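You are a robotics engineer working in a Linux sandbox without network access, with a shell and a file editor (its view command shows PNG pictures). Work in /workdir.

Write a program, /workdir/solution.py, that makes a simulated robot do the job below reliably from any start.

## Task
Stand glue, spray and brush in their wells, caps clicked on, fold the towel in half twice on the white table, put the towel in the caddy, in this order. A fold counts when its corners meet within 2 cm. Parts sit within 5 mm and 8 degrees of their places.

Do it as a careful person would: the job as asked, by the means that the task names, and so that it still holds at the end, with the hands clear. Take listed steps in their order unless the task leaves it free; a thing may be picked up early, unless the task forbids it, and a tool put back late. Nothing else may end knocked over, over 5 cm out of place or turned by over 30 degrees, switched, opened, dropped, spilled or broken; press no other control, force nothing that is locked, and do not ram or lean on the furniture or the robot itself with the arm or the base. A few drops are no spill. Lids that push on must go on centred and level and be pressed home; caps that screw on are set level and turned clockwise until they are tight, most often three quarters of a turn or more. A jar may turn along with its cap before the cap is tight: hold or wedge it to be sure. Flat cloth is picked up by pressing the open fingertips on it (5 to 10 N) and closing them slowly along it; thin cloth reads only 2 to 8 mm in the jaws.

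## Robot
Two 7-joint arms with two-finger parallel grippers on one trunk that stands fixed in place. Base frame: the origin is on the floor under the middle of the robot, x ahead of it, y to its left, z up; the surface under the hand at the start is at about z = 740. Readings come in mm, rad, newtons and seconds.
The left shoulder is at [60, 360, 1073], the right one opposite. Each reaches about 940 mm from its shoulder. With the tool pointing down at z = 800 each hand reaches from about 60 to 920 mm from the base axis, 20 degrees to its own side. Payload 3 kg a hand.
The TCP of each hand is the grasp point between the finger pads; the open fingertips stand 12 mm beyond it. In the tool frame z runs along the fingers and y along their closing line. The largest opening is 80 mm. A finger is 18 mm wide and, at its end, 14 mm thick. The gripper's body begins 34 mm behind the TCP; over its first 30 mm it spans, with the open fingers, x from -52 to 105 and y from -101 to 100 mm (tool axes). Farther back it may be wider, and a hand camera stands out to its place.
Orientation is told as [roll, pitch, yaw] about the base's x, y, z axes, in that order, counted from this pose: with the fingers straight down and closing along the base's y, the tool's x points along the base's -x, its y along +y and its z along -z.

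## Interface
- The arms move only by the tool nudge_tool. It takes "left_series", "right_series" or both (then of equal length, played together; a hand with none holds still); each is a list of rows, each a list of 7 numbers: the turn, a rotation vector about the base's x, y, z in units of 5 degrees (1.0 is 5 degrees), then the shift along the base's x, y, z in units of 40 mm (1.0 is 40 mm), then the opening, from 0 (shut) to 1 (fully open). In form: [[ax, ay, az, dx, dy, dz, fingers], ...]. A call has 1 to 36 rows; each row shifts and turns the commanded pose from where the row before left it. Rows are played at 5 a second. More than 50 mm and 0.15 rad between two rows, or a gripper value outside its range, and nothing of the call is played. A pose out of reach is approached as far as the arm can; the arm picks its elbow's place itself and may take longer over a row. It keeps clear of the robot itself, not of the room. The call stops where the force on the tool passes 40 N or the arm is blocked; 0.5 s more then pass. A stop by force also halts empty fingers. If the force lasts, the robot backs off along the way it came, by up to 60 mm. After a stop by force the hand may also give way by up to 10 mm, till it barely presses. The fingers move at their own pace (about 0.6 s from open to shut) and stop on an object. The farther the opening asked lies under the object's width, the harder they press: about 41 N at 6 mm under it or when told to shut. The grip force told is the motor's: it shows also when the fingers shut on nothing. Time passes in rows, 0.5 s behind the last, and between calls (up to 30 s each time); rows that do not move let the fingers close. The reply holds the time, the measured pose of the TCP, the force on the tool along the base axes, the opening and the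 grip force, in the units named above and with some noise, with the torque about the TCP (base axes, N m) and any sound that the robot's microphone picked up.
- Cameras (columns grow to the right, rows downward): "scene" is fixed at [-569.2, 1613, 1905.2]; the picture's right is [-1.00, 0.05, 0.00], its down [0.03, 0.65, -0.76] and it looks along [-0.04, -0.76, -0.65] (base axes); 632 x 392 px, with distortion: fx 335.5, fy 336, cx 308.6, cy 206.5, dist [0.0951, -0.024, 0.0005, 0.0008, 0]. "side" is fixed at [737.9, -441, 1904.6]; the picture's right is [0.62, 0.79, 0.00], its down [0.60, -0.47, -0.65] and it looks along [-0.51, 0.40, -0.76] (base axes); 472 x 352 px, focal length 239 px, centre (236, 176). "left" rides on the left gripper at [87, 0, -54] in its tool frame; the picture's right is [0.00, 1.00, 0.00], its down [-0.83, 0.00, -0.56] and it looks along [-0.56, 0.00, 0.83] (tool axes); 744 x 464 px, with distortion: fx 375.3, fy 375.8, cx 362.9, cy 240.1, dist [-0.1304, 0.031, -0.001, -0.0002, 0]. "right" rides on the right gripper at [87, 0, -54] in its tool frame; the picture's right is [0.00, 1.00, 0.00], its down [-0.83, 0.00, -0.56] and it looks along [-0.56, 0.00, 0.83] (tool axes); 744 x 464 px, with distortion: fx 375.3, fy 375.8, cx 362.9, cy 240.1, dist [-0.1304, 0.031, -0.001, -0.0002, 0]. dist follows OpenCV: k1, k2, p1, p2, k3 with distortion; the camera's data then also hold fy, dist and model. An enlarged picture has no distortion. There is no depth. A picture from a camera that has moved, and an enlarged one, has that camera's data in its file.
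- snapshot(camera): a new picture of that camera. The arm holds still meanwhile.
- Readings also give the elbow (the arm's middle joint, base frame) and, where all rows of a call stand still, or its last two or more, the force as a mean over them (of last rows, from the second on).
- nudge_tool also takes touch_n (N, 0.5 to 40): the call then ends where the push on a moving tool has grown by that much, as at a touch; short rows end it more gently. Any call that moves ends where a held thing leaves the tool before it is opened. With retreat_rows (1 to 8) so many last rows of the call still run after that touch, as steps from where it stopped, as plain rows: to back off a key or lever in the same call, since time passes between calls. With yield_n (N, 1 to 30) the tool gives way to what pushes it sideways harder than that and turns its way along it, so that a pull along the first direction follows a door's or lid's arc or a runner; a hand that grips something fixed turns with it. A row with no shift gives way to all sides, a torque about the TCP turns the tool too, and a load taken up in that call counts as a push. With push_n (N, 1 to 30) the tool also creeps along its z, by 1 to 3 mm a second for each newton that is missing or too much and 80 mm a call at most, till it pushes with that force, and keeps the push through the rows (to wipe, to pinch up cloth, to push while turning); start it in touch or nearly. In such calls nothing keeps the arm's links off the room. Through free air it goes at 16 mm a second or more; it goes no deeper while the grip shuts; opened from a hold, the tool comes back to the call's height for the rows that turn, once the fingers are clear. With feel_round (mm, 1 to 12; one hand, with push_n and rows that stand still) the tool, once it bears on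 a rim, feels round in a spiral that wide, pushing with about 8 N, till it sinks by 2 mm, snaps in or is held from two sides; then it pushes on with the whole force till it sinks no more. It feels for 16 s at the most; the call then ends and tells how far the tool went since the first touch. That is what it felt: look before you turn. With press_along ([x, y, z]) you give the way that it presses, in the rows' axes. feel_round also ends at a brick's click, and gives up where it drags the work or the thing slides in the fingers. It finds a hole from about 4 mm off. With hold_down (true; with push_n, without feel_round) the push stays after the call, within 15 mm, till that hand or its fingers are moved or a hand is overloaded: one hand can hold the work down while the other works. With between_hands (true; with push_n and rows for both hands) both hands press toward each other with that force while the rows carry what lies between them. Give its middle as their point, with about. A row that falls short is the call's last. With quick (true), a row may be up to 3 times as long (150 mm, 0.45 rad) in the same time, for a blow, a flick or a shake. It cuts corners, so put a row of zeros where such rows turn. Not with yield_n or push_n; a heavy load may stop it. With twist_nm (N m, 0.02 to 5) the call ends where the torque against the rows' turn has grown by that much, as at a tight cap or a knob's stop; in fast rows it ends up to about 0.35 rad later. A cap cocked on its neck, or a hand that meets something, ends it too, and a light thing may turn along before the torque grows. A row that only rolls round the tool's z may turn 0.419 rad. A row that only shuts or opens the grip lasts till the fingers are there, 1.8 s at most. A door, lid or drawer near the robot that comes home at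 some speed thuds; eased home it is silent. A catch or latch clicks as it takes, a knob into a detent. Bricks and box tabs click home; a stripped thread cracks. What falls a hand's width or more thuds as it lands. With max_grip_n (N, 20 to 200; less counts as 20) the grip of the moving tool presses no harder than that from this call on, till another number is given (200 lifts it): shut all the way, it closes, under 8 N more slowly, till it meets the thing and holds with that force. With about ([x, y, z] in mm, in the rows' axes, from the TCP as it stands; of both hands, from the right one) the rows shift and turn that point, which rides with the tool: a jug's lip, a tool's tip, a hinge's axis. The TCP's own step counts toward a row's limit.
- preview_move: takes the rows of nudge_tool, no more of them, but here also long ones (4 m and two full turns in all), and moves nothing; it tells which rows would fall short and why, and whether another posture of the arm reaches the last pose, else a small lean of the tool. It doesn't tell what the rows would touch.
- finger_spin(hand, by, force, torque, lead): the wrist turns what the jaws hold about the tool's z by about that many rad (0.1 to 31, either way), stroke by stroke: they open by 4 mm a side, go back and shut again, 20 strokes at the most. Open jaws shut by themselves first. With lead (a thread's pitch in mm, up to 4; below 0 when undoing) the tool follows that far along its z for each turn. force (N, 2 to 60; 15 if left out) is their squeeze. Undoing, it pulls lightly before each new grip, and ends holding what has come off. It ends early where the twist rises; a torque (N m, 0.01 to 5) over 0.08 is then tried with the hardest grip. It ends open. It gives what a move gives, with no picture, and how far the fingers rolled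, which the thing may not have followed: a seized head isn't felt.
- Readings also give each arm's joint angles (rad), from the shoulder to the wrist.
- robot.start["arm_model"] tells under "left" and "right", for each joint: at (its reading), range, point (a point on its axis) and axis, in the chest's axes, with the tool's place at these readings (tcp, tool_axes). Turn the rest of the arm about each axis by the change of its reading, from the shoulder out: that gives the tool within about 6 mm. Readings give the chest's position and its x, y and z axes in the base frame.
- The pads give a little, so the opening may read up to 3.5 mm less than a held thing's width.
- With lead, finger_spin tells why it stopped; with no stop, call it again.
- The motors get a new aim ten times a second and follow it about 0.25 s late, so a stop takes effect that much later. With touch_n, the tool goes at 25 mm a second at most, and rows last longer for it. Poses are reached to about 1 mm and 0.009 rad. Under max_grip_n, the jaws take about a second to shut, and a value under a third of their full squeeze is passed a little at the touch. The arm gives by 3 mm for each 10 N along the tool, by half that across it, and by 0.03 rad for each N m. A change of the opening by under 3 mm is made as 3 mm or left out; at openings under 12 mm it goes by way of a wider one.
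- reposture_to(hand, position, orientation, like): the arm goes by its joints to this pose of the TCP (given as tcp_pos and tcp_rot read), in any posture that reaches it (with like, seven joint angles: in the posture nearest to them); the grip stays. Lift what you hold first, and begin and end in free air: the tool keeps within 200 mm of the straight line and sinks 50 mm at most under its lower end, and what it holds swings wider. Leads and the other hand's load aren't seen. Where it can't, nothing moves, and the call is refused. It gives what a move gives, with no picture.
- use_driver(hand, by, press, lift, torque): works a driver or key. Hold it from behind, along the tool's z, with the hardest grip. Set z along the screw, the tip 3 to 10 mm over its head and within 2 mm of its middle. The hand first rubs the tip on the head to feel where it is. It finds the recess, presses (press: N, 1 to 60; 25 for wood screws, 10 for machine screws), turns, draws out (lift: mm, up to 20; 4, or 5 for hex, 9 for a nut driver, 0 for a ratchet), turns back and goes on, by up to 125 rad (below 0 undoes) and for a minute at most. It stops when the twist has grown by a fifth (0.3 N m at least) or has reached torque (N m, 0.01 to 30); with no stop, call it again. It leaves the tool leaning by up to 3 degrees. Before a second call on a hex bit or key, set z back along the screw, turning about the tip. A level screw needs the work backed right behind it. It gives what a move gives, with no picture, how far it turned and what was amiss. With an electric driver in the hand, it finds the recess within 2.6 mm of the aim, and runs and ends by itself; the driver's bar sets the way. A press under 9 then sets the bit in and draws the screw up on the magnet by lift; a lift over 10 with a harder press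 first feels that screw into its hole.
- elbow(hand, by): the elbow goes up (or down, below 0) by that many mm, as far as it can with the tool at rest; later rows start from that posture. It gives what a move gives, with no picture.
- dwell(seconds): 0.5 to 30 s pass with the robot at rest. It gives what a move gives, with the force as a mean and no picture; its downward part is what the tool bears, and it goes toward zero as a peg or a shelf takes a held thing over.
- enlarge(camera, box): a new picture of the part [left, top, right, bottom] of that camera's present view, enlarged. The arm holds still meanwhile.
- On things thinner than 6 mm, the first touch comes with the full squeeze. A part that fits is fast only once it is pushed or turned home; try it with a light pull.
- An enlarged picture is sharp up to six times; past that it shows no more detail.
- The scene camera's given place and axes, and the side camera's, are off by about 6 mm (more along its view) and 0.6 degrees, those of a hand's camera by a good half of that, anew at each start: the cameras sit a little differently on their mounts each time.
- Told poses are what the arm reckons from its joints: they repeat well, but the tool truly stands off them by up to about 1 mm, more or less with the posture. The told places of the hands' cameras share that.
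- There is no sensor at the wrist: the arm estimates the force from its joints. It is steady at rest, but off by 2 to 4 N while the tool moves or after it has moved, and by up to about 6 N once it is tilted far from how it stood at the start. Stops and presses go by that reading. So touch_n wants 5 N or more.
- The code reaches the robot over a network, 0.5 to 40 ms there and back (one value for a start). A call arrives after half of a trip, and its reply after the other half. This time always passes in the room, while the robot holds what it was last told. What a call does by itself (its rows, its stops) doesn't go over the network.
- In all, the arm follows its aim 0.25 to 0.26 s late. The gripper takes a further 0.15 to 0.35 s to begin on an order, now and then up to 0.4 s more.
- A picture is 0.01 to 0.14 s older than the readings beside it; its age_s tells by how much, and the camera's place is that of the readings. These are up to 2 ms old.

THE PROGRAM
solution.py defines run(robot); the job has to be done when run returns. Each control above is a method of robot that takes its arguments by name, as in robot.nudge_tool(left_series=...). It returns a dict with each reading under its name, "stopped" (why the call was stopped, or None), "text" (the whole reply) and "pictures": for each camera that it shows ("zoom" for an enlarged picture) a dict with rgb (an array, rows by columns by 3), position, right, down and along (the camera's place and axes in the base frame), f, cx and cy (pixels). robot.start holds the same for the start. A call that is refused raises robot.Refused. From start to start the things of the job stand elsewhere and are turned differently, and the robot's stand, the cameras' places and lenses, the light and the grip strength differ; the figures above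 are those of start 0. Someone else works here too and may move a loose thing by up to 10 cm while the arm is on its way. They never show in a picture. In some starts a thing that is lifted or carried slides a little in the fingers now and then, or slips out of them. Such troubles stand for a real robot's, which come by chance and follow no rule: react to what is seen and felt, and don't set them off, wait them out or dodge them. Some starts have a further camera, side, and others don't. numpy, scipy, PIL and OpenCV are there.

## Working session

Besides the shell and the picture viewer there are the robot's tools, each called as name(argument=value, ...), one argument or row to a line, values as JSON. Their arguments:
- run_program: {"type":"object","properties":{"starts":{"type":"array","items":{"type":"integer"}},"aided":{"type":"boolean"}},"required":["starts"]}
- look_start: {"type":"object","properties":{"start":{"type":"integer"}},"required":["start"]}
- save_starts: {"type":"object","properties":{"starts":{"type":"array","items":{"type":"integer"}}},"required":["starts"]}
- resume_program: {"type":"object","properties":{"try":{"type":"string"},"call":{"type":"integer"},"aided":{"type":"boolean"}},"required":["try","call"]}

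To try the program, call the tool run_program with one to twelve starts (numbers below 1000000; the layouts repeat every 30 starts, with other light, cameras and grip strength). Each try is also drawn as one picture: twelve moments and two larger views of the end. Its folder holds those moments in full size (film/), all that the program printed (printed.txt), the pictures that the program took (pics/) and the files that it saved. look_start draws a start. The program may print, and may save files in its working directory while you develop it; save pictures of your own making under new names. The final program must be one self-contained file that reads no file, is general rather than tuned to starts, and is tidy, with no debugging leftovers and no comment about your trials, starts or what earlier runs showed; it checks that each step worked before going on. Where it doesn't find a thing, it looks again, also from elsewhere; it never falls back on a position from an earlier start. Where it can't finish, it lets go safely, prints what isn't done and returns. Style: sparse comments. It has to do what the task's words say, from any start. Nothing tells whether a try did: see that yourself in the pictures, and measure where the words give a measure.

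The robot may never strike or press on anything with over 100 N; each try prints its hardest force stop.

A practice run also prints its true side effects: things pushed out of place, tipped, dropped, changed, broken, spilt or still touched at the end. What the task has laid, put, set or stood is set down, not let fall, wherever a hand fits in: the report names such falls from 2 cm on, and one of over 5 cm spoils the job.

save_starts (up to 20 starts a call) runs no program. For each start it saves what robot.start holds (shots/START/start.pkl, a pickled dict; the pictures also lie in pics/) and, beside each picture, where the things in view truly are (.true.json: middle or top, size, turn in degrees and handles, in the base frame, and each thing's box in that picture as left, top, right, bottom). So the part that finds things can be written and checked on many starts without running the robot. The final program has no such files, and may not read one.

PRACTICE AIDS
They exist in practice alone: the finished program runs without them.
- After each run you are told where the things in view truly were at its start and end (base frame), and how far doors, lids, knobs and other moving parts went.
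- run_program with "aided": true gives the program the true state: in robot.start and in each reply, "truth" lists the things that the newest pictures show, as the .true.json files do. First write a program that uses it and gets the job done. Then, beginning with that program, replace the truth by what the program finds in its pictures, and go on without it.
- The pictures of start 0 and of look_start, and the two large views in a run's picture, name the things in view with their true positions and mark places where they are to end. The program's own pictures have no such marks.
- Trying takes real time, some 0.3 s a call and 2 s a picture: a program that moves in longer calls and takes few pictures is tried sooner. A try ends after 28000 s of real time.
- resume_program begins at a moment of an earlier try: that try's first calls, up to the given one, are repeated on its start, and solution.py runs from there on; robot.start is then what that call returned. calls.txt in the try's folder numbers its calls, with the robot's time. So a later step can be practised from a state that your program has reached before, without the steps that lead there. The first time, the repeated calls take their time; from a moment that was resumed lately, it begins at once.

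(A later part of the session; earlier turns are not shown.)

```bash
cd /workdir; cat src/h_carry.py src/i_run.py; cat dev/dbg.py dev/d2.py dev/full.py dev/tl.sh
```

```text
# ---------------------------------------------------------------- bringing the folded towel into the tray

NIP = 89.0
# Ways in from the caddy's -x side, each with a cost: x, y of the packet's middle and the heading of its closed corner.
HOME = (-7, -19, 45)
ENTRIES = [
    (0, [(-208, -218, 45), HOME]),
    (100, [(-250, -55, 0), (-105, -55, 5), (-45, -45, 28), HOME]),
    (300, [(-45, -250, 90), (-45, -115, 85), (-33, -55, 62), HOME]),
    (200, [(-215, 45, -60), (-165, -15, -38), (-95, -45, -5), (-40, -38, 25), HOME]),
]


def steps(track):
    """A track of (x, y, heading) in steps of at most 25 mm and 8 degrees."""
    parts = [np.linspace(a, b, 2 + int(max(norm((b - a)[:2]) / 25, abs(b[2] - a[2]) / 8)))[1:] for a, b in zip(track, track[1:])]
    return np.vstack([track[:1], *parts])


def square(state, half=81.0):
    return np.array([at(state, TABLE) + half * 2 ** 0.5 * toward(state[2] + a) for a in range(0, 360, 90)])


def eased(h, p, axes):
    """The pose, leaning toward or away from the shoulder just as far as the reach asks."""
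    across = np.cross(at(p - shoulder(h), 0), UP)
    poses = ((p, turn(across, lean) @ axes) for lean in sorted(range(-24, 31, 2), key=abs))
    return next((pose for pose in poses if 230 < stretch(h, *pose) < 660), (p, axes))


class Carrier:
    """Moves the twice-folded towel without hanging it up, which would part its corners."""

    def __init__(self, folder):
        self.folder, self.bench, self.rig = folder, folder.bench, folder.rig
        self.state = vec(*folder.place[:2], -45)

    def look(self):
        """Finds the packet anew, keeping track of its closed corner."""
        for height in (330, 430, 560):
            p = at(self.state, TABLE + height)
            h = "left" if p[1] > -20 else "right"
            self.folder.make_way(h)
            yaws = heading(p - shoulder(h)) - SIDE[h] * vec(0, 45, 90, 135)
            yaw = min(yaws, key=lambda yaw: abs(stretch(h, p - tool(yaw, 25) @ LENS, tool(yaw, 25)) - 480))
            view = self.bench.overlook(h, p, height, yaw)
            sheet = find_sheet(view, self.bench.far + 60, min(self.bench.caddy.level(p), FLOOR) + 5)
            if sheet:
                middle = sheet.box.mean(0)
                self.state = vec(*middle[:2], self.state[2] + wrap(heading(sheet.box[0] - sheet.box[1]) + 45 - self.state[2], 90))
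                if sheet.whole:
                    draw_sheet(self.rig, view, sheet); log('STATE', self.state.round(), 'local', self.bench.caddy.local(middle)[:2].round(), round(wrap(self.state[2] - self.bench.caddy.pose[2]))); rel(self.rig, 'look')  #D
                    return sheet
        raise Failed("the folded towel was not found")

    def free(self, h, pose, opening, wrist):
        skin = hand_points(opening)
        body = pose[0] + skin[skin[:, 2] < -12] @ pose[1].T
        return within_reach(h, *pose, wrist) and stretch(h, *pose) < 672 and self.bench.headroom(body, self.bench.things(), 6) > 2

    def prefix(self, h, poses, opening, wrist=155):
        """How many of the poses the hand can go through."""
        yaws = [angles(h, *pose)[0] for pose in poses]
        return next((k for k, pose in enumerate(poses)
                     if abs(yaws[k] - yaws[max(k - 1, 0)]) > 90 or not self.free(h, pose, opening, wrist)), len(poses))

    # ------------------------------------------------------------ sliding under two fingertips

    def way_to(self, goal):
        """A track on the table that keeps the packet off the caddy."""
        caddy, start = self.bench.caddy, self.state
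        goal = vec(*goal[:2], start[2] + wrap(goal[2] - start[2]))
        track = np.linspace(start, goal, 12)
        for state in track[1:-1]:
            away = unit(at(state, 0) - caddy.place((0, 30, 0)))[:2]
            while caddy.level(np.vstack([np.linspace(a, b, 6) for a, b in zip(square(state), np.roll(square(state), 1, 0))]), 14).max() > TABLE:
                state[:2] += 4 * away
        return steps(track)

    def slide(self, track):
        """Slides the packet as far along the track as one hold allows."""
        rig, z = self.rig, min(self.bench.caddy.level(at(track[0], 0)), FLOOR) + 18
        options = []
        for h, yaw, tilt in itertools.product(HANDS, range(0, 360, 30), (0, 15, 28)):
            poses = [(at(state, z - 0.02 * tilt), tool(yaw + state[2] - track[0, 2], tilt)) for state in track]
            count = self.prefix(h, poses, FULL)
            if count > 1:
                strain = max(abs(stretch(h, *pose) - 470) / 200 + abs(angles(h, *pose)[0] - easy_yaw(h, pose[0])) / 150 for pose in poses[:count])
                options.append((3 * count / len(track) + 2 * (count == len(track)) - tilt / 30 - strain / 3, h, poses[:count]))
        for _, h, poses in sorted(options, key=lambda option: -option[0])[:12]:
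            self.folder.make_way(h)
            if rig.can(self.folder.approach({h: poses[0]}) + [{h: pose} for pose in poses[::2] + poses[-1:]]):
                log('SLIDE', h, len(poses), len(track), angles(h, *poses[0]).round(), angles(h, *poses[-1]).round())  #D
                mark = self.folder.hover({h: poses[0]}, FULL)[h]
                self.folder.bear(h, *mark, 8)
                offset = rig.aim[h][0] - poses[0][0]
                rig.play([{h: (p + offset, axes)} for p, axes in poses[1:]], speed=130)
                rig.move(h, at(rig.aim[h][0], 890), speed=150)
                self.state = track[len(poses) - 1].copy()
                return
        raise Failed("the folded towel is out of reach")

    # ------------------------------------------------------------ drawing it over the rim

    def draw_poses(self, track, yaw, tilt, lean):
        """The left hand on the packet's closed corner: nipping, along the track, and setting down clear of the wells."""
        def hold(state, z, tilt):
            return at(state, z) + NIP * toward(state[2]), tool(state[2] + yaw, tilt)

        p, axes = hold(track[0], 16, tilt)
        along = [eased("left", *hold(state, 800, lean * np.clip(1.8 - norm((state - track[-1])[:2]) / 90, 0, 1))) for state in track[1:]]
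        return [(p + self.bench.caddy.level(p) * UP, axes), *along, eased("left", *hold(track[-1], FLOOR + 18 - lean / 12, lean))]

    def entries(self):
        """The ways into the tray that the hand can follow, the best first."""
        bench, caddy, found = self.bench, self.bench.caddy, []
        for (cost, way), mirror in itertools.product(ENTRIES, (1, -1)):
            track = steps(np.array([(*caddy.place((mirror * x, y, 0))[:2], caddy.pose[2] + 90 + mirror * (a - 90)) for x, y, a in way]))
            approach = self.way_to(track[0])
            corners = np.vstack([square(state)[:, 0] for state in np.vstack([approach, track])])
            beyond = np.maximum([bench.near - corners.min(), 3 * (corners.max() - bench.far - 15), track[0, 1] - caddy.pose[1] - 40], 0).sum()
            length = np.linalg.norm(np.diff(approach[:, :2], axis=0), axis=1).sum()
            for tilt, askew, lean in itertools.product((0, 12, -12, 24), (0, 12, -12), (-12, 0)):
                grip = (90 * mirror + askew, tilt, lean)
                poses = self.draw_poses(track, *grip)
                if self.prefix("left", poses, 52, 163) == len(poses):
                    found.append((length + 8 * beyond + 10 * abs(tilt) + 5 * abs(askew) + cost, track, grip))
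                    break
        log('ENTRIES', [(round(f[0]), caddy.local(at(f[1][0], 0))[:2].round().tolist(), *f[2:]) for f in sorted(found, key=lambda entry: entry[0])[:4]])  #D
        return [entry[1:] for entry in sorted(found, key=lambda entry: entry[0])]

    def draw_in(self, track, grip):
        rig, folder, h = self.rig, self.folder, "left"
        start = self.state + (0, 0, track[0, 2] - self.state[2] - wrap(track[0, 2] - self.state[2]))
        track = track + np.clip(np.linspace(1, -1, len(track)), 0, 1)[:, None] * (start - track[0])
        first, *poses, (end, axes) = self.draw_poses(track, *grip)
        folder.make_way(h)
        folder.bear(h, *folder.hover({h: first}, 52)[h], 11)
        rig.grip(h, 0, max_grip_n=40)
        rig.move(h, at(first[0], 795) + 8 * toward(start[2]), speed=80, max_grip_n=200)
        rel(rig, 'nipped')  #D
        if not folder.holding([h]):
            return folder.let_go([h])
        stop = rig.play([{h: pose} for pose in poses], speed=125)
        rel(rig, 'dragged')  #D
        if stop or not folder.holding([h]):
            log('NOTE drag', stop)  #D
            self.state = track[np.linalg.norm([p - rig.pos(h) for p, _ in poses], axis=1).argmin()].copy()
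            return folder.let_go([h])
        slope = abs(axes[2, 1])
        rig.move(h, end + max(10, 20 * slope) * UP, axes, speed=50)
        if slope < 0.1:
            folder.bear(h, end, rig.force(h)[2], 7)
        rig.grip(h, 48)
        rig.move(h, at(end, 890), speed=120)
        self.state = track[-1].copy()

    def run(self):
        self.folder.make_way("left")
        self.bench.measure_caddy("left")
        caddy, sheet = self.bench.caddy, self.look()
        for track, grip in self.entries()[:1]:
            for _ in range(10):
                off = np.linalg.norm(track[:, :2] - self.state[:2], axis=1)
                if (caddy.level(sheet.border) > TABLE).mean() > 0.12:
                    self.draw_in(track[min(off.argmin(), len(track) - 2):], grip)
                elif off[0] < 15 and abs(wrap(self.state[2] - track[0, 2])) < 12:
                    log('STAGED at call', _N[0])  #D
                    self.draw_in(track, grip)
                else:
                    self.slide(self.way_to(track[0]))
                sheet = self.look()
                if abs(caddy.local(at(self.state, 0))[:2]).max() < 28:
                    return sheet
        raise Failed("the towel could not be brought into the tray")


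# ---------------------------------------------------------------- the job

def withdraw(rig):
    """Sets down what the hands still hold and takes them clear."""
    for h in HANDS:
        rig.sync(h)
        if rig.jaw[h] < 1:
            rig.move(h, at(rig.aim[h][0], PRESS), touch_n=7)
            rig.grip(h, rig.width(h) + 20)
    rig.play([{h: (at(p, max(p[2], 910)),) for h, (p, _) in rig.aim.items()}], speed=100)
    for h in HANDS:
        rig.park(h)


def run(robot):
    rig = Rig(robot)
    bench = Bench(rig)
    due = ["standing glue, spray and brush in their wells, caps on", "folding the towel twice", "putting the towel in the caddy"]
    try:
        rig.travel("left", vec(430, 280, 1000), tool(-90), FULL, height=930)
        rig.look("left")
        bench.measure_table()
        Stower(bench).run()
        log('STOWED at call', _N[0], rig.read['time'])  #D
        due.pop(0)
        folder = Folder(bench)
        folder.run()
        due.pop(0)
        packet = Carrier(folder).run()
        log('IN TRAY', packet.sides.round(), round(packet.area, 3), packet.blunt().round(), rig.read['time'])  #D
        if not packet.shaped(2, 1.5):
            raise Failed("its folds have shifted")
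        due.pop(0)
    except (Failed, robot.Refused) as trouble:
        log('FAILED', trouble)  #D
        print(f"Not done: {'; '.join(due)} ({trouble}).")
    try:
        withdraw(rig)
    except (Failed, robot.Refused) as trouble:
        print(f"The hands are not clear: {trouble}.")

import time as _time, pickle as _pickle
def log(*a):
    with open('log.txt', 'a') as f: print(*a, file=f)
_call = Rig.call
_N = [0]
LAST = {}
def _dbg_call(self, name, **args):
    t = _time.time()
    L = _call(self, name, **args)
    _N[0] += 1
    if L.get('truth'):
        LAST.update({t_['name'] + ('T' if 'top' in t_ else ''): t_ for t_ in L['truth']})
    s = '#%d %s w%.1f' % (_N[0], name, _time.time() - t)
    if 'time' in L:
        s += ' t%.1f' % L['time']
        for h in HANDS:
            if h + '_series' in args or args.get('hand') == h or name == 'dwell':
                s += ' | %s %s r%s F%s w%.1f g%.0f' % (h[0].upper(), L[h + '_tcp_pos'], np.round(np.degrees(L[h + '_tcp_rot'])).astype(int).tolist(), L[h + '_wrist_force'], L[h + '_gripper_width'], L[h + '_grip_force'])
                if abs(L[h + '_joint angles'][2]) > 0.9: s += ' J%s E%d' % (np.round(L[h + '_joint angles'][:3], 1).tolist(), L[h + '_elbow'][1])
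        known = ('stops so far', 'time', 'left_', 'right_', 'chest', 'left joints allow', 'right joints allow')
        extra = [l for l in L['text'].split('\n') if not l.startswith(known)]
        if 'out of reach' in L['text']: s += ' elbows %s %s joints %s %s' % (L['left_elbow'], L['right_elbow'], L['left_joint angles'], L['right_joint angles'])
        if extra: s += ' !! ' + ' / '.join(extra)
    elif name == 'preview_move':
        s += ' ' + L['text']
    else:
        s += ' ' + str(args)
    log(s)
    return L
Rig.call = _dbg_call
def corners(rig, cam='scene', fresh=True):
    if fresh: rig.call('snapshot', camera=cam)
    t = LAST.get('towel')
    if t is None: return None
    log('   own', [[int(v) for v in c] for c in t['own_corners']], 'open', t.get('lies_open'), 'top', t.get('top_z'), {k: v for k, v in t.items() if k not in ('own_corners', 'lies_open', 'top_z', 'name', 'corners', 'centre')})
    return np.array(t['own_corners'])
TN = {'glue': 'glue stick', 'spray': 'bed spray', 'brush': 'nozzle brush'}
def tr(g, name, fresh=True):
    if 'truth' not in g.robot.start: return
    if fresh: g.call('snapshot', camera='side' if 'side' in g.robot.start['pictures'] else 'scene')
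    t = LAST.get(TN.get(name, name)); c = LAST.get('caddyT')
    if t and c: log('   TRUE', name, t['centre'], 'tilt', t.get('tilt'), 'yaw', t.get('yaw'), '| caddy', c['top'], c['yaw'])
def show(v, things, caddy, tag):
    k = 2; im = cv2.resize(v.rgb, None, fx=k, fy=k, interpolation=cv2.INTER_CUBIC)
    for t in things:
        if t is None: continue
        pts, _ = t.contour(v)
        for p in v.project(t.place(pts)): cv2.circle(im, (int((p[0] + .5) * k), int((p[1] + .5) * k)), 1, (255, 255, 0), -1)
    if caddy:
        for p in v.project(caddy.points(v)): cv2.circle(im, (int((p[0] + .5) * k), int((p[1] + .5) * k)), 1, (0, 255, 0), -1)
    cv2.imwrite('dbg_%03d_%s.jpg' % (_N[0], tag), im[..., ::-1])
def cmp(g, thing, well=False):
    if 'truth' not in g.robot.start: return
    g.call('snapshot', camera='scene'); t = LAST.get(TN.get(thing.name, thing.name))
    if t: log('   ERR', thing.name, (thing.place((0, 0, (thing.height + thing.parts[0][1][:, 2].min()) / 2)) - t['centre']).round(1), 'lean', round(thing.lean(), 1), 'true', t.get('tilt'), t.get('up', ''))
I = lambda v: np.round(v).astype(int).tolist()
def tc(g):
    if 'truth' not in g.robot.start: return None
    g.call('snapshot', camera='scene'); return np.array(LAST['towel']['own_corners'])
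def spread(c):
    d = c[:, None] - c; return 'spread %.0f / %.0f' % (np.linalg.norm(d[..., :2], axis=2).max(), np.linalg.norm(d, axis=2).max())
def rel(g, note):
    c = tc(g)
    if c is None: return
    m = np.median(c, axis=0); log('REL', note, spread(c), [I(q - at(m, 740)) for q in c], [g.width(h) for h in HANDS])
def pairlog(g, c0, across):
    if c0 is None: return
    c = tc(g); o = np.argsort(-c0 @ toward(across)); w = toward(across - 90)
    log('STRIP top-bottom', [I(c[min(p, key=lambda k: c0[k] @ w)] - c[max(p, key=lambda k: c0[k] @ w)]) for p in (o[:2], o[2:])])
def take(g, c0, note):
    if c0 is None: return log('TAKE', [g.width(h) for h in HANDS])
    c = tc(g); m = c0[:, 1].mean(); o = sorted(range(4), key=lambda k: (c0[k, 1] > m, -c0[k, 2]))
    log('TAKE', note, [I([c[k, 0] - c0[k, 0], (c[k, 1] - c0[k, 1]) * np.sign(m - c0[k, 1]), c[k, 2] - 740]) for k in o], [g.width(h) for h in HANDS], [round(g.force(h)[2]) for h in HANDS])
def zoomat(g, p, note, cam='scene', r=45):
    v = View(g.call('snapshot', camera=cam)['pictures'][cam]); u = v.project(p)
    z = g.call('enlarge', camera=cam, box=[int(u[0] - r), int(u[1] - .62 * r), int(u[0] + r), int(u[1] + .62 * r)])['pictures']['zoom']['rgb']; cv2.imwrite('pic_%03d_%s_zoom.png' % (_N[0], note), z[..., ::-1])
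def resumed(robot):
    g = Rig(robot); g.read = g.call('dwell', seconds=0.5); g.call('snapshot', camera='scene'); robot.start['truth'] = []
    for h in HANDS: g.sync(h); g.jaw[h] = g.width(h) if g.width(h) > 12 else 0
    b = true_bench(g); t = LAST['white tableT']['top']; b.near, b.far, b.right = t[0] - 398, t[0] + 180, t[1] - 338
    b.loose = {}; b.done = set(ORDER)
    return g, b
SH = {'k': 0}
def draw_sheet(rig, view, sheet):
    ch = Chart(sheet.middle[:2] - 250, sheet.middle[:2] + 250, 1.0)
    im = view.sample(view.rgb, ch.points(742)).copy()
    def ix(p): i = ch.index(p); return int(i[1]), int(i[0])
    for t in sheet.tips:
        p = t.p; cv2.circle(im, ix(p), 3, (0, 255, 0), 2); cv2.putText(im, '%d' % (100 * t.chance), (ix(p)[0] - 35, ix(p)[1] + 15), 0, 0.6, (0, 120, 0), 2)
        for r in t.runs:
            if norm(r) > 120: cv2.line(im, ix(p), ix(p + r), (0, 255, 255), 1)
    c = corners(rig, fresh=False)
    for k, q in enumerate(c if c is not None else ()):
        cv2.circle(im, ix(q), 4, (0, 0, 255), 2); cv2.putText(im, '%d:%d' % (k, q[2] - 740), (ix(q)[0] + 5, ix(q)[1]), 0, 0.6, (0, 0, 255), 2)
    cv2.putText(im, '%.2f %dx%d' % (sheet.area, *sheet.sides), (270, 490), 0, 0.8, (255, 255, 0), 2)
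    SH.update(im=im, ix=ix, k=SH['k'] + 1); mark('', [])
    log('SHEET', SH['k'], 'area %.2f' % (sheet.area), np.round(sheet.sides), sheet.middle[:2].round(), np.linalg.norm(sheet.box - sheet.corners, axis=1).round())
def mark(note, pts):
    for p in pts: cv2.circle(SH['im'], SH['ix'](p), 8, (255, 0, 255), 2)
    cv2.putText(SH['im'], note, (10, 490), 0, 0.8, (255, 255, 0), 2)
    cv2.imwrite('top_%02d.jpg' % SH['k'], SH['im'][..., ::-1])
    if note: log('ACT', note)
def true_bench(g):
    b = Bench(g)
    for t in g.robot.start['truth']: LAST[t['name'] + ('T' if 'top' in t else '')] = t
    if 'caddyT' not in LAST or 'white tableT' not in LAST: g.call('snapshot', camera='scene')
    c = LAST['caddyT']; b.caddy = Caddy((*c['top'][:2], c['yaw']))
    for n in ('glue', 'spray'):
        t = LAST.get(TN[n])
        if t: b.loose[n] = Thing(n, at(t['centre'], 744))
    b.done = {'glue', 'spray', 'brush', 'glue cap', 'spray cap'}; b.loose = {k + '_': v for k, v in b.loose.items()}
    return b
X = {}
def niplog(rig, poses, before): log('NIP', {h[0]: float(v) for h, v in before.items()}, [(rig.width(h), rig.read[h + '_grip_force']) for h in poses])

_job = run
def run(robot):
    try: _job(robot)
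    except Exception:
        import traceback; log('CRASH', traceback.format_exc()[-600:].replace('\n', ' | '))
#!/bin/bash
cd /workdir; for d in runs/${1}_start${2:-*}; do echo "== $d"; grep -E "^(STOWED|FLAT|FOLDED|STRIP|REL (PACK|look|nipped|dragged)|TAKE|IN TRAY|FAILED|CRASH|NOTE|TROUBLE|SLIDE|STAGED|LAID [^N]|  lane|ACT smooth|ENTRIES|CURL|STATE)" $d/log.txt | cut -c1-${W:-150}; done
```

```bash
cd /workdir; ls runs | tail -15; grep -H -E "TAKE|take|STRIP|PACKET|EVEN|FOLDED 2|HANG" runs/115_*/log.txt | head -5; bash dev/tl.sh 115 58 | cut -c1-220 | head -90
```

```text
113_start52
113_start53
114_start47
115_start54
115_start55
115_start56
115_start57
115_start58
115_start59
115_start60
115_start61
115_start62
115_start63
115_start64
115_start65
runs/115_start54/log.txt:HANG [2.5, 2.5]
runs/115_start54/log.txt:STRIP top-bottom [[-2, 4, 1], [3, 2, 2]]
runs/115_start54/log.txt:TAKE right [[22, 2, 3], [23, 1, 1], [22, 1, 2], [20, 1, 1]] [43.7, 2.5] [1, -2]
runs/115_start54/log.txt:TAKE left [[7, 20, 3], [7, 20, 1], [5, 25, 2], [6, 23, 1]] [6.5, 2.5] [9, -2]
runs/115_start54/log.txt:TAKE up [[8, 19, 3], [8, 19, 1], [-7, 37, 2], [-5, 33, 1]] [2.8, 2.5] [2, -2]
== runs/115_start58
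STOWED at call 177 178.4
CURL [np.float64(1.6), np.float64(-1.6)] shear 3 False
FLAT at call 223 276.4
  lane -181 [[-90.0, 0.0, -25.0], [90.0, 0.0, 45.0]] beyond 35
STRIP top-bottom [[4, -2, 13], [0, 1, 4]]
FOLDED 1 at call 242 True True [159. 319.] 0.502 [7. 5. 6. 4.]
TAKE right [[16, 1, 5], [16, 1, 1], [19, 2, 14], [20, 2, 1]] [44.1, 4.2] [3, -1]
TAKE left [[6, 16, 5], [8, 12, 1], [4, 26, 14], [6, 22, 1]] [2.7, 4.2] [15, -2]
TAKE up [[5, 18, 5], [7, 15, 1], [6, 23, 14], [8, 19, 1]] [2.7, 4.2] [1, 0]
  lane -113 [[-82.0, -17.0, -26.0], [76.0, -13.0, 47.0]] beyond 35
REL PACKET spread 25 / 25 [[-2, -3, 2], [-10, -12, 1], [2, 3, 7], [10, 4, 1]] [30.4, 30.0]
FOLDED 2 at call 269 True False [161. 169.] 0.26 [12. 11.  7. 10.]
NOTE straightened right [ 0.2  0.8 -0.   1.2  0.   1.2 -1.4]
CURL [np.float64(-0.5), np.float64(0.1)] shear 7 False
FLAT at call 364 550.2
  lane -180 [[-90.0, 0.0, -25.0], [90.0, 0.0, 45.0]] beyond 35
STRIP top-bottom [[-2, 4, 2], [2, 4, 2]]
FOLDED 1 at call 383 True True [158. 320.] 0.502 [4. 4. 4. 4.]
TAKE right [[18, 2, 3], [19, 2, 1], [17, 1, 6], [16, 2, 5]] [44.1, 4.2] [1, 1]
TAKE left [[3, 19, 3], [4, 19, 1], [3, 24, 6], [3, 22, 5]] [2.3, 4.2] [11, 1]
TAKE up [[3, 18, 3], [4, 19, 1], [5, 20, 6], [6, 15, 4]] [2.3, 4.2] [1, 0]
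TAKE left [[1, 20, 3], [1, 25, 1], [10, 24, 5], [15, 16, 5]] [3.0, 4.2] [13, -1]
TAKE up [[2, 18, 3], [2, 23, 1], [8, 24, 5], [13, 17, 4]] [3.0, 4.2] [2, -1]
  lane -113 [[-82.0, -17.0, -26.0], [76.0, -13.0, 47.0]] beyond 35
REL PACKET spread 26 / 26 [[-2, 0, 1], [0, -12, 1], [16, 8, 1], [0, 0, 3]] [29.6, 30.4]
NOTE straightened left [ 0.4  0.3  0.2  2.   0.3  0.7 -1.2]
NOTE straightened right [-0.2  0.1  0.4  2.3  0.5  0.7 -1.7]
FOLDED 2 at call 423 True True [162. 162.] 0.257 [8. 3. 5. 7.]
CURL [np.float64(-5.1), np.float64(8.4)] shear -5 False
CURL [np.float64(-2.0), np.float64(-4.1)] shear 0 False
FLAT at call 576 959.4
  lane -181 [[-90.0, 0.0, -25.0], [90.0, 0.0, 45.0]] beyond 35
STRIP top-bottom [[4, 5, 0], [5, 7, 2]]
FOLDED 1 at call 595 True True [159. 321.] 0.504 [9. 3. 3. 6.]
TAKE right [[16, 3, 3], [17, 3, 1], [15, 4, 5], [15, 4, 5]] [43.7, 4.2] [3, 0]
TAKE left [[8, 15, 4], [8, 16, 1], [3, 24, 3], [2, 25, 4]] [4.2, 4.2] [13, 0]
TAKE up [[6, 17, 3], [7, 18, 1], [5, 18, 4], [5, 19, 4]] [4.2, 4.2] [1, 0]
  lane -114 [[-82.0, -17.0, -26.0], [76.0, -13.0, 47.0]] beyond 35
REL PACKET spread 12 / 12 [[-6, 0, 3], [0, 0, 1], [6, 1, 1], [0, -4, 6]] [30.0, 30.0]
NOTE straightened left [ 0.5  0.3  0.2  2.   0.3  0.7 -1.2]
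NOTE straightened right [-0.1  0.1  0.3  2.3  0.5  0.7 -1.7]
FOLDED 2 at call 626 True True [160. 163.] 0.258 [2. 3. 7. 3.]
STATE [ 493. -103.  -44.] local [-145.  349.] 179
REL look spread 12 / 12 [[-6, 0, 3], [0, 0, 1], [6, 1, 1], [0, -4, 6]] [80.2, 80.2]
ENTRIES [(548, [-215.0, 45.0], (90, 0, -12)), (1492, [-250.0, -55.0], (90, 0, -12)), (1981, [215.0, 45.0], (-90, 0, -12)), (2525, [250.0, -55.0], (-90
SLIDE left 23 23 [-240.   15.    0.] [-119.   15.    0.]
STATE [750.  70.  77.] local [-213.   47.] -60
REL look spread 13 / 13 [[2, -6, 4], [-2, -2, 1], [-6, 4, 1], [2, 2, 7]] [80.2, 80.2]
STAGED at call 658
REL nipped spread 11 / 12 [[1, -6, 4], [-1, -2, 1], [-6, 3, 1], [2, 2, 7]] [4.2, 80.2]
REL dragged spread 12 / 14 [[3, 2, 9], [1, -2, 5], [-1, -8, 5], [-5, 4, 12]] [3.8, 80.2]
STATE [615. 239. 170.] local [ 1. 16.] 33
REL look spread 11 / 12 [[4, 2, 9], [2, -2, 5], [-2, -8, 5], [-4, 2, 12]] [79.8, 80.2]
IN TRAY [160. 162.] 0.241 [32.  5.  4.  2.] 1116.8
```

```bash
cd /workdir; for d in runs/115_*; do echo "== $d"; grep -E "^(STRIP|TAKE|REL (PACKET|hang|laid)|HANG|EVEN)" $d/log.txt | awk '/^STRIP/{p=1} p{print} /^REL PACKET/{p=0}' | cut -c1-130; done | head -230
```

```text
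== runs/115_start54
STRIP top-bottom [[-2, 4, 1], [3, 2, 2]]
TAKE right [[22, 2, 3], [23, 1, 1], [22, 1, 2], [20, 1, 1]] [43.7, 2.5] [1, -2]
TAKE left [[7, 20, 3], [7, 20, 1], [5, 25, 2], [6, 23, 1]] [6.5, 2.5] [9, -2]
TAKE up [[8, 19, 3], [8, 19, 1], [-7, 37, 2], [-5, 33, 1]] [2.8, 2.5] [2, -2]
HANG [2.8, 2.2]
REL hang spread 74 / 74 [[44, 5, 53], [10, -2, 35], [-10, -12, 25], [-30, 2, 53]] [2.8, 2.2]
REL laid spread 32 / 32 [[8, 11, 1], [-8, -4, 1], [-16, -9, 6], [10, 4, 3]] [2.8, 2.2]
REL PACKET spread 32 / 32 [[8, 11, 1], [-8, -4, 1], [-16, -10, 6], [10, 4, 3]] [29.8, 30.1]
STRIP top-bottom [[6, -10, 11], [7, -1, 18]]
TAKE right [[18, 3, 19], [17, 2, 1], [18, 2, 12], [18, 2, 1]] [43.7, 3.7] [2, -1]
TAKE left [[10, 19, 22], [6, 19, 1], [2, 26, 12], [0, 27, 1]] [7.4, 3.7] [13, -1]
TAKE up [[7, 17, 19], [6, 18, 1], [-2, 31, 12], [-3, 29, 1]] [2.2, 3.7] [1, -2]
TAKE left [[13, 13, 20], [13, 10, 1], [-12, 40, 12], [-14, 40, 1]] [4.3, 3.7] [15, 0]
TAKE up [[9, 19, 21], [7, 16, 1], [-13, 39, 12], [-14, 39, 1]] [4.0, 3.7] [-1, -1]
HANG [3.7, 3.7]
REL hang spread 67 / 74 [[-41, -11, 39], [-5, -18, 36], [5, 16, 48], [22, 11, 70]] [3.7, 3.7]
REL laid spread 46 / 50 [[-10, -16, 21], [-12, -14, 1], [10, 14, 3], [24, 14, 1]] [4.7, 3.7]
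REL PACKET spread 45 / 50 [[-10, -16, 21], [-10, -14, 1], [10, 14, 3], [24, 14, 1]] [29.4, 29.8]
STRIP top-bottom [[-1, 5, 1], [3, 11, 0]]
TAKE right [[17, 2, 6], [16, 4, 5], [18, 2, 2], [17, 2, 1]] [44.0, 3.7] [1, -1]
TAKE left [[4, 19, 5], [4, 20, 5], [4, 24, 2], [4, 22, 1]] [7.1, 3.7] [11, -1]
TAKE up [[4, 19, 5], [4, 20, 5], [5, 21, 2], [5, 19, 1]] [2.8, 3.7] [2, -2]
HANG [2.8, 4.0]
REL hang spread 44 / 44 [[-1, 1, 26], [1, -4, 42], [38, 3, 47], [-6, -1, 48]] [2.8, 4.0]
REL laid spread 27 / 27 [[-16, -6, 5], [-3, 1, 7], [7, 8, 1], [3, -1, 10]] [2.2, 4.0]
REL PACKET spread 28 / 29 [[-16, -6, 5], [-3, 1, 7], [8, 9, 1], [3, -1, 10]] [30.4, 29.8]
STRIP top-bottom [[1, 4, 6], [7, 3, 12]]
TAKE right [[17, 4, 16], [16, 4, 4], [18, 2, 7], [18, 1, 1]] [43.4, 4.0] [-1, -2]
TAKE left [[8, 18, 16], [8, 18, 4], [3, 24, 7], [4, 23, 1]] [5.3, 4.0] [9, -2]
TAKE up [[5, 21, 16], [5, 21, 4], [7, 17, 7], [8, 16, 1]] [3.4, 4.0] [-1, -2]
HANG [3.4, 4.0]
REL hang spread 48 / 48 [[13, 4, 40], [-34, -4, 42], [-3, 12, 40], [3, -10, 35]] [3.4, 4.0]
REL laid spread 21 / 25 [[8, 6, 1], [1, -6, 22], [-1, 6, 9], [-5, -12, 9]] [3.1, 4.3]
REL PACKET spread 22 / 25 [[9, 6, 1], [0, -6, 21], [0, 6, 9], [-5, -12, 9]] [30.1, 30.1]
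STRIP top-bottom [[1, 0, 3], [11, 8, 17]]
TAKE right [[16, 3, 20], [17, 2, 3], [18, 3, 4], [18, 3, 1]] [44.0, 6.8] [1, -2]
TAKE left [[5, 20, 20], [6, 19, 3], [4, 24, 6], [4, 25, 1]] [2.5, 6.2] [13, -3]
TAKE up [[6, 19, 21], [6, 18, 3], [7, 17, 7], [6, 18, 1]] [2.5, 6.2] [0, -1]
TAKE left [[-3, 26, 20], [-3, 27, 3], [11, 11, 7], [12, 11, 1]] [7.8, 6.2] [13, 2]
TAKE up [[-2, 24, 20], [-2, 25, 3], [9, 16, 7], [11, 13, 1]] [2.8, 6.2] [0, -2]
HANG [2.5, 5.9]
REL hang spread 41 / 41 [[12, 4, 39], [-28, -4, 42], [0, 7, 33], [0, -17, 19]] [2.5, 5.9]
REL laid spread 110 / 110 [[28, 42, 6], [28, 36, 20], [-28, -36, 5], [-28, -52, 7]] [2.2, 4.0]
REL PACKET spread 110 / 110 [[28, 42, 4], [28, 36, 19], [-30, -36, 5], [-28, -52, 6]] [30.1, 29.8]
STRIP top-bottom [[3, -11, 10], [2, -5, 6]]
TAKE right [[19, 3, 7], [19, 3, 1], [18, 3, 14], [19, 3, 4]] [43.7, 4.0] [2, -2]
TAKE left [[11, 16, 8], [12, 15, 1], [2, 28, 14], [1, 28, 3]] [5.9, 4.0] [12, -2]
TAKE up [[7, 20, 4], [8, 18, 1], [5, 20, 14], [5, 20, 4]] [2.8, 4.0] [0, -1]
HANG [2.8, 4.0]
REL hang spread 48 / 48 [[0, -6, 26], [23, 4, 47], [-24, 14, 46], [0, -4, 37]] [2.8, 4.0]
REL laid spread 17 / 17 [[-6, -3, 1], [10, 2, 1], [2, 7, 11], [-2, -2, 4]] [2.8, 4.0]
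REL PACKET spread 18 / 18 [[-5, -4, 1], [12, 2, 1], [1, 4, 11], [-1, -2, 3]] [29.8, 29.8]
== runs/115_start55
STRIP top-bottom [[-1, -3, 11], [1, 2, 2]]
TAKE right [[18, 1, 3], [18, 1, 1], [20, 3, 12], [20, 3, 1]] [43.8, 4.2] [2, 0]
TAKE left [[8, 15, 3], [9, 13, 1], [3, 26, 11], [3, 25, 1]] [2.1, 4.2] [12, 0]
TAKE up [[2, 23, 1], [8, 14, 1], [6, 20, 11], [6, 19, 1]] [2.4, 4.2] [0, 0]
TAKE left [[-11, 40, 2], [-8, 40, 1], [8, 22, 11], [8, 18, 1]] [2.8, 4.2] [16, 2]
TAKE up [[-12, 45, 1], [-9, 45, 1], [10, 19, 11], [11, 15, 1]] [2.8, 4.2] [0, 0]
HANG [2.8, 4.2]
REL hang spread 52 / 65 [[1, -22, 13], [-1, -2, 46], [-38, 8, 55], [14, 2, 48]] [2.8, 4.2]
REL laid spread 50 / 50 [[-37, -26, 3], [-1, 0, 2], [2, 6, 1], [1, 0, 1]] [2.8, 4.2]
REL PACKET spread 47 / 47 [[-32, -26, 4], [0, -2, 1], [0, 6, 1], [6, 2, 1]] [29.7, 30.1]
== runs/115_start56
STRIP top-bottom [[1, 1, 11], [12, 8, 12]]
TAKE right [[17, 4, 13], [18, 3, 1], [17, 2, 11], [18, 2, 1]] [44.0, 4.1] [1, -1]
TAKE left [[8, 18, 13], [9, 17, 1], [-2, 35, 12], [3, 26, 1]] [3.3, 4.1] [11, -1]
TAKE up [[5, 20, 13], [6, 19, 1], [-3, 31, 13], [2, 23, 1]] [3.3, 4.1] [-2, -1]
HANG [3.0, 4.1]
REL hang spread 63 / 63 [[32, 12, 49], [-28, -6, 52], [-2, 4, 37], [2, -4, 37]] [3.0, 4.1]
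REL laid spread 18 / 24 [[5, 10, 1], [6, -8, 17], [-9, 0, 1], [-5, 0, 1]] [3.0, 4.1]
REL PACKET spread 19 / 25 [[5, 10, 1], [5, -8, 18], [-9, 0, 1], [-5, 0, 1]] [30.0, 30.0]
STRIP top-bottom [[4, -7, 9], [5, 3, 13]]
TAKE right [[16, 4, 14], [15, 4, 1], [18, 3, 10], [18, 3, 1]] [43.7, 4.1] [0, 0]
TAKE left [[6, 17, 14], [6, 17, 1], [3, 25, 9], [3, 25, 1]] [3.0, 4.1] [10, 0]
TAKE up [[5, 18, 14], [5, 18, 1], [3, 22, 9], [4, 22, 1]] [3.0, 4.1] [-2, -2]
HANG [3.0, 4.1]
REL hang spread 60 / 60 [[-4, -4, 30], [26, 6, 53], [-34, 4, 48], [4, -16, 35]] [3.0, 4.1]
REL laid spread 20 / 23 [[-6, -1, 4], [10, 3, 4], [6, 1, 21], [-8, -6, 4]] [3.0, 4.1]
REL PACKET spread 21 / 23 [[-6, 0, 4], [10, 2, 4], [6, 0, 21], [-8, -6, 4]] [30.0, 30.0]
== runs/115_start57
STRIP top-bottom [[0, -4, 4], [2, 1, 2]]
TAKE right [[15, 2, 3], [16, 1, 1], [16, 5, 5], [17, 5, 1]] [43.9, 3.7] [1, -3]
TAKE left [[7, 15, 3], [8, 14, 1], [2, 27, 5], [3, 27, 1]] [3.7, 3.7] [11, -3]
TAKE up [[5, 18, 3], [6, 17, 1], [6, 20, 5], [7, 19, 1]] [3.7, 3.7] [0, -1]
HANG [3.7, 3.7]
REL hang spread 45 / 45 [[0, 0, 28], [-18, 0, 36], [26, 2, 36], [0, -4, 29]] [3.7, 3.7]
REL laid spread 9 / 9 [[-4, -2, 3], [1, -1, 6], [4, 1, 1], [-1, 1, 3]] [4.1, 4.1]
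REL PACKET spread 9 / 9 [[-4, -2, 3], [0, -1, 6], [4, 1, 1], [0, 1, 3]] [29.9, 29.9]
== runs/115_start58
STRIP top-bottom [[4, -2, 13], [0, 1, 4]]
TAKE right [[16, 1, 5], [16, 1, 1], [19, 2, 14], [20, 2, 1]] [44.1, 4.2] [3, -1]
TAKE left [[6, 16, 5], [8, 12, 1], [4, 26, 14], [6, 22, 1]] [2.7, 4.2] [15, -2]
TAKE up [[5, 18, 5], [7, 15, 1], [6, 23, 14], [8, 19, 1]] [2.7, 4.2] [1, 0]
HANG [2.7, 4.2]
REL hang spread 59 / 60 [[10, -2, 32], [-10, -2, 28], [-42, 8, 39], [17, 2, 44]] [2.7, 4.2]
REL laid spread 26 / 26 [[-2, -3, 2], [-10, -11, 1], [2, 3, 7], [11, 4, 1]] [3.4, 4.2]
REL PACKET spread 25 / 25 [[-2, -3, 2], [-10, -12, 1], [2, 3, 7], [10, 4, 1]] [30.4, 30.0]
STRIP top-bottom [[-2, 4, 2], [2, 4, 2]]
TAKE right [[18, 2, 3], [19, 2, 1], [17, 1, 6], [16, 2, 5]] [44.1, 4.2] [1, 1]
TAKE left [[3, 19, 3], [4, 19, 1], [3, 24, 6], [3, 22, 5]] [2.3, 4.2] [11, 1]
TAKE up [[3, 18, 3], [4, 19, 1], [5, 20, 6], [6, 15, 4]] [2.3, 4.2] [1, 0]
TAKE left [[1, 20, 3], [1, 25, 1], [10, 24, 5], [15, 16, 5]] [3.0, 4.2] [13, -1]
TAKE up [[2, 18, 3], [2, 23, 1], [8, 24, 5], [13, 17, 4]] [3.0, 4.2] [2, -1]
HANG [2.7, 4.2]
REL hang spread 53 / 53 [[-12, 6, 32], [20, -14, 32], [12, 10, 43], [-32, -6, 34]] [2.7, 4.2]
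REL laid spread 25 / 25 [[-2, 0, 1], [0, -12, 1], [16, 8, 1], [0, 0, 3]] [2.7, 4.6]
REL PACKET spread 26 / 26 [[-2, 0, 1], [0, -12, 1], [16, 8, 1], [0, 0, 3]] [29.6, 30.4]
STRIP top-bottom [[4, 5, 0], [5, 7, 2]]
TAKE right [[16, 3, 3], [17, 3, 1], [15, 4, 5], [15, 4, 5]] [43.7, 4.2] [3, 0]
TAKE left [[8, 15, 4], [8, 16, 1], [3, 24, 3], [2, 25, 4]] [4.2, 4.2] [13, 0]
TAKE up [[6, 17, 3], [7, 18, 1], [5, 18, 4], [5, 19, 4]] [4.2, 4.2] [1, 0]
HANG [4.2, 4.2]
REL hang spread 26 / 26 [[-10, 6, 29], [10, -2, 33], [12, 0, 34], [-14, 0, 36]] [4.2, 4.2]
REL laid spread 11 / 11 [[-6, 0, 4], [0, 0, 1], [6, 1, 1], [0, -4, 6]] [4.2, 4.2]
REL PACKET spread 12 / 12 [[-6, 0, 3], [0, 0, 1], [6, 1, 1], [0, -4, 6]] [30.0, 30.0]
== runs/115_start59
STRIP top-bottom [[-1, -3, 6], [3, 0, 5]]
TAKE right [[16, 1, 6], [16, 1, 1], [17, 5, 7], [17, 5, 1]] [43.9, 4.0] [0, -1]
TAKE left [[9, 13, 5], [9, 13, 1], [2, 29, 8], [2, 28, 1]] [4.0, 4.0] [10, -1]
TAKE up [[6, 16, 5], [6, 16, 1], [4, 22, 8], [4, 22, 1]] [4.0, 4.0] [-3, -1]
HANG [4.0, 4.0]
REL hang spread 41 / 41 [[-1, 2, 29], [-16, 0, 33], [25, 0, 35], [1, -2, 28]] [4.0, 4.0]
REL laid spread 8 / 10 [[-2, -1, 3], [0, -1, 9], [6, 1, 1], [0, 1, 3]] [4.3, 4.0]
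REL PACKET spread 8 / 9 [[-3, -1, 3], [0, -1, 8], [5, 1, 1], [0, 1, 3]] [30.2, 29.9]
== runs/115_start60
STRIP top-bottom [[2, -4, 2], [2, 0, 2]]
TAKE right [[15, 4, 3], [16, 4, 1], [16, 3, 3], [17, 2, 1]] [43.8, 4.3] [0, -1]
TAKE left [[7, 17, 3], [8, 17, 1], [0, 26, 3], [1, 26, 1]] [4.3, 4.3] [11, -1]
TAKE up [[6, 19, 3], [7, 18, 1], [3, 20, 3], [4, 20, 1]] [4.2, 4.3] [-1, -1]
HANG [4.0, 4.2]
REL hang spread 19 / 21 [[-12, 0, 29], [0, -3, 27], [0, 0, 27], [7, 0, 37]] [4.0, 4.2]
REL laid spread 9 / 9 [[-2, -1, 5], [-2, 1, 3], [2, 2, 3], [6, -2, 1]] [4.4, 4.2]
REL PACKET spread 9 / 9 [[-2, 0, 5], [-3, 0, 3], [2, 2, 3], [5, -2, 1]] [30.2, 30.2]
== runs/115_start61
STRIP top-bottom [[1, -1, 2], [1, 1, 2]]
TAKE right [[18, -1, 3], [17, -1, 1], [19, 3, 3], [19, 3, 1]] [43.8, 3.8] [0, -2]
TAKE left [[7, 14, 3], [7, 14, 1], [-1, 31, 3], [0, 31, 1]] [5.2, 3.8] [12, -2]
TAKE up [[6, 14, 3], [6, 14, 1], [-21, 53, 1], [-1, 28, 1]] [4.9, 3.8] [0, -2]
HANG [4.5, 3.8]
REL hang spread 19 / 28 [[11, 12, 47], [-3, 0, 32], [-3, 0, 27], [3, -4, 28]] [4.5, 3.8]
REL laid spread 22 / 23 [[16, 11, 1], [1, 1, 5], [-3, -1, 3], [-1, -3, 1]] [4.9, 4.2]
REL PACKET spread 22 / 23 [[16, 11, 1], [2, 1, 5], [-4, -1, 3], [-2, -2, 1]] [29.7, 29.7]
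STRIP top-bottom [[0, 3, 2], [3, 3, 6]]
TAKE right [[17, 0, 7], [17, -1, 1], [17, 6, 6], [18, 5, 4]] [44.1, 4.2] [0, -2]
TAKE left [[7, 15, 7], [7, 14, 1], [2, 28, 4], [3, 27, 3]] [4.2, 4.2] [12, -2]
TAKE up [[7, 15, 7], [7, 14, 1], [5, 22, 6], [6, 21, 4]] [4.2, 4.2] [-1, -2]
HANG [4.2, 4.2]
REL hang spread 42 / 42 [[27, -1, 37], [4, -1, 32], [-4, 1, 30], [-15, 1, 40]] [4.2, 4.2]
REL laid spread 9 / 11 [[4, 2, 1], [-2, 0, 1], [-4, 0, 3], [2, -2, 11]] [4.5, 4.2]
REL PACKET spread 8 / 11 [[2, 2, 1], [-2, 0, 1], [-4, 0, 3], [2, -2, 11]] [30.4, 30.4]
== runs/115_start62
STRIP top-bottom [[0, 2, 1], [5, 7, 13]]
TAKE right [[16, 1, 14], [17, 1, 1], [17, 3, 6], [16, 3, 5]] [44.0, 4.0] [1, 1]
TAKE left [[5, 19, 14], [6, 19, 1], [5, 24, 6], [4, 24, 5]] [3.2, 4.0] [13, 1]
TAKE up [[2, 20, 14], [3, 20, 1], [6, 22, 7], [5, 22, 6]] [3.2, 4.0] [-2, 0]
HANG [2.8, 4.0]
REL hang spread 31 / 31 [[12, 2, 47], [-19, 2, 47], [-8, -2, 32], [8, -8, 39]] [2.8, 4.0]
REL laid spread 27 / 27 [[16, 8, 1], [0, 0, 14], [-8, 0, 1], [0, 0, 1]] [2.8, 4.0]
REL PACKET spread 28 / 28 [[17, 8, 1], [0, 0, 14], [-10, -1, 1], [0, 0, 1]] [30.0, 30.4]
== runs/115_start63
STRIP top-bottom [[1, 2, 11], [5, 1, 2]]
TAKE right [[17, 2, 3], [16, 2, 1], [18, 3, 12], [18, 3, 1]] [44.0, 4.0] [2, -1]
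TAKE left [[9, 15, 3], [9, 14, 1], [5, 24, 12], [5, 24, 1]] [4.4, 4.0] [11, -1]
TAKE up [[8, 16, 3], [7, 16, 1], [7, 17, 10], [7, 18, 1]] [4.4, 4.0] [0, -1]
HANG [4.4, 4.0]
REL hang spread 41 / 41 [[29, 0, 38], [-12, -4, 39], [-9, 4, 30], [9, 0, 32]] [4.4, 4.0]
REL laid spread 8 / 9 [[4, 2, 1], [0, -2, 7], [-4, 2, 6], [0, -2, 4]] [4.4, 4.0]
REL PACKET spread 8 / 9 [[4, 1, 1], [0, -3, 7], [-4, 2, 5], [0, -1, 3]] [29.6, 30.0]
== runs/115_start64
STRIP top-bottom [[4, -15, 9], [2, -3, 2]]
TAKE right [[19, 2, 3], [19, 2, 1], [18, 2, 10], [20, 2, 1]] [43.8, 4.0] [1, -1]
TAKE left [[10, 17, 3], [10, 17, 1], [5, 25, 10], [4, 25, 1]] [8.5, 4.0] [12, -1]
TAKE up [[7, 17, 3], [8, 18, 1], [7, 19, 10], [7, 19, 1]] [3.0, 4.0] [1, -1]
HANG [2.2, 4.0]
REL hang spread 79 / 87 [[2, 38, 38], [12, 30, 48], [-12, -30, 1], [-2, -42, 1]] [2.2, 4.0]
REL laid spread 104 / 104 [[22, 47, 4], [30, 40, 1], [-24, -40, 1], [-22, -48, 1]] [2.5, 4.0]
REL PACKET spread 104 / 104 [[22, 47, 4], [30, 40, 1], [-24, -40, 1], [-22, -48, 1]] [30.5, 30.0]
STRIP top-bottom [[1, -2, 5], [12, 13, 13]]
TAKE right [[16, 4, 14], [18, 4, 1], [24, 5, 6], [25, 4, 1]] [44.0, 3.8] [-1, -1]
TAKE left [[6, 19, 14], [7, 19, 1], [6, 25, 6], [7, 24, 1]] [5.0, 3.8] [12, -1]
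TAKE up [[7, 19, 14], [7, 18, 1], [10, 19, 6], [11, 19, 1]] [5.0, 3.8] [-2, -1]
HANG [4.8, 3.8]
REL hang spread 39 / 40 [[16, 3, 39], [0, -3, 29], [0, 5, 27], [-22, -7, 47]] [4.8, 3.8]
REL laid spread 20 / 24 [[3, 0, 1], [-3, 0, 3], [-6, 3, 4], [12, -5, 17]] [4.8, 3.8]
REL PACKET spread 20 / 24 [[3, 0, 1], [-3, 0, 3], [-6, 2, 4], [12, -6, 17]] [29.8, 29.8]
== runs/115_start65
STRIP top-bottom [[3, -8, 11], [2, -3, 2]]
TAKE right [[17, 1, 3], [17, 1, 1], [16, 5, 12], [17, 4, 1]] [44.0, 3.9] [0, -1]
TAKE left [[7, 16, 3], [9, 15, 1], [2, 28, 11], [6, 26, 1]] [3.6, 3.9] [8, -1]
TAKE up [[5, 19, 3], [7, 17, 1], [-1, 30, 10], [5, 25, 1]] [3.4, 3.9] [0, -1]
HANG [3.4, 3.9]
REL hang spread 37 / 42 [[0, 0, 28], [-8, 0, 34], [28, 9, 53], [0, -4, 30]] [3.4, 3.9]
REL laid spread 28 / 28 [[-3, -4, 5], [0, 0, 9], [21, 10, 1], [0, 0, 5]] [3.4, 3.9]
REL PACKET spread 28 / 28 [[-3, -4, 5], [0, 0, 9], [21, 10, 1], [0, 0, 6]] [30.2, 30.0]
STRIP top-bottom [[8, -8, 14], [1, -4, 1]]
TAKE right [[17, 2, 7], [16, 1, 6], [18, 3, 21], [18, 3, 7]] [44.0, 3.9] [1, -2]
TAKE left [[6, 18, 6], [5, 16, 6], [3, 23, 21], [3, 23, 7]] [2.5, 3.9] [12, -2]
TAKE up [[4, 18, 6], [4, 16, 5], [5, 19, 21], [5, 19, 7]] [2.5, 3.9] [0, -2]
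TAKE left [[4, 22, 7], [3, 22, 6], [11, 15, 21], [12, 11, 7]] [5.6, 3.9] [12, -2]
TAKE up [[5, 18, 6], [4, 16, 5], [11, 16, 21], [13, 12, 7]] [2.2, 3.9] [0, -3]
TAKE left [[-3, 31, 9], [-2, 28, 7], [18, 11, 21], [21, 6, 7]] [11.2, 3.9] [10, -2]
TAKE up [[-9, 38, 8], [-7, 35, 6], [13, 18, 19], [21, 7, 7]] [3.9, 3.9] [1, -3]
HANG [3.9, 3.9]
REL hang spread 61 / 67 [[14, -18, 11], [34, -4, 48], [-24, 16, 54], [-14, 4, 46]] [3.9, 3.9]
REL laid spread 51 / 52 [[-31, -25, 1], [1, -1, 1], [5, 11, 13], [-1, 1, 7]] [3.9, 4.2]
REL PACKET spread 49 / 51 [[-32, -25, 1], [2, -1, 1], [2, 10, 15], [-2, 1, 8]] [30.0, 30.2]
STRIP top-bottom [[10, -12, 14], [2, -5, 2]]
TAKE right [[17, 2, 6], [16, 1, 5], [17, 4, 25], [19, 4, 11]] [44.0, 3.9] [0, -1]
TAKE left [[7, 17, 6], [7, 16, 5], [6, 33, 25], [7, 25, 11]] [8.1, 3.9] [12, -1]
TAKE up [[2, 21, 6], [3, 20, 5], [-2, 38, 25], [-1, 33, 12]] [3.9, 3.9] [-2, 0]
HANG [3.4, 3.9]
REL hang spread 58 / 59 [[14, 2, 28], [34, -26, 49], [-14, 8, 39], [-14, -2, 33]] [3.4, 3.9]
REL laid spread 33 / 33 [[-2, 6, 1], [15, -22, 1], [2, 4, 14], [-5, -4, 11]] [3.6, 3.9]
REL PACKET spread 32 / 32 [[-2, 6, 1], [15, -21, 1], [2, 4, 15], [-5, -4, 12]] [29.7, 30.0]
```

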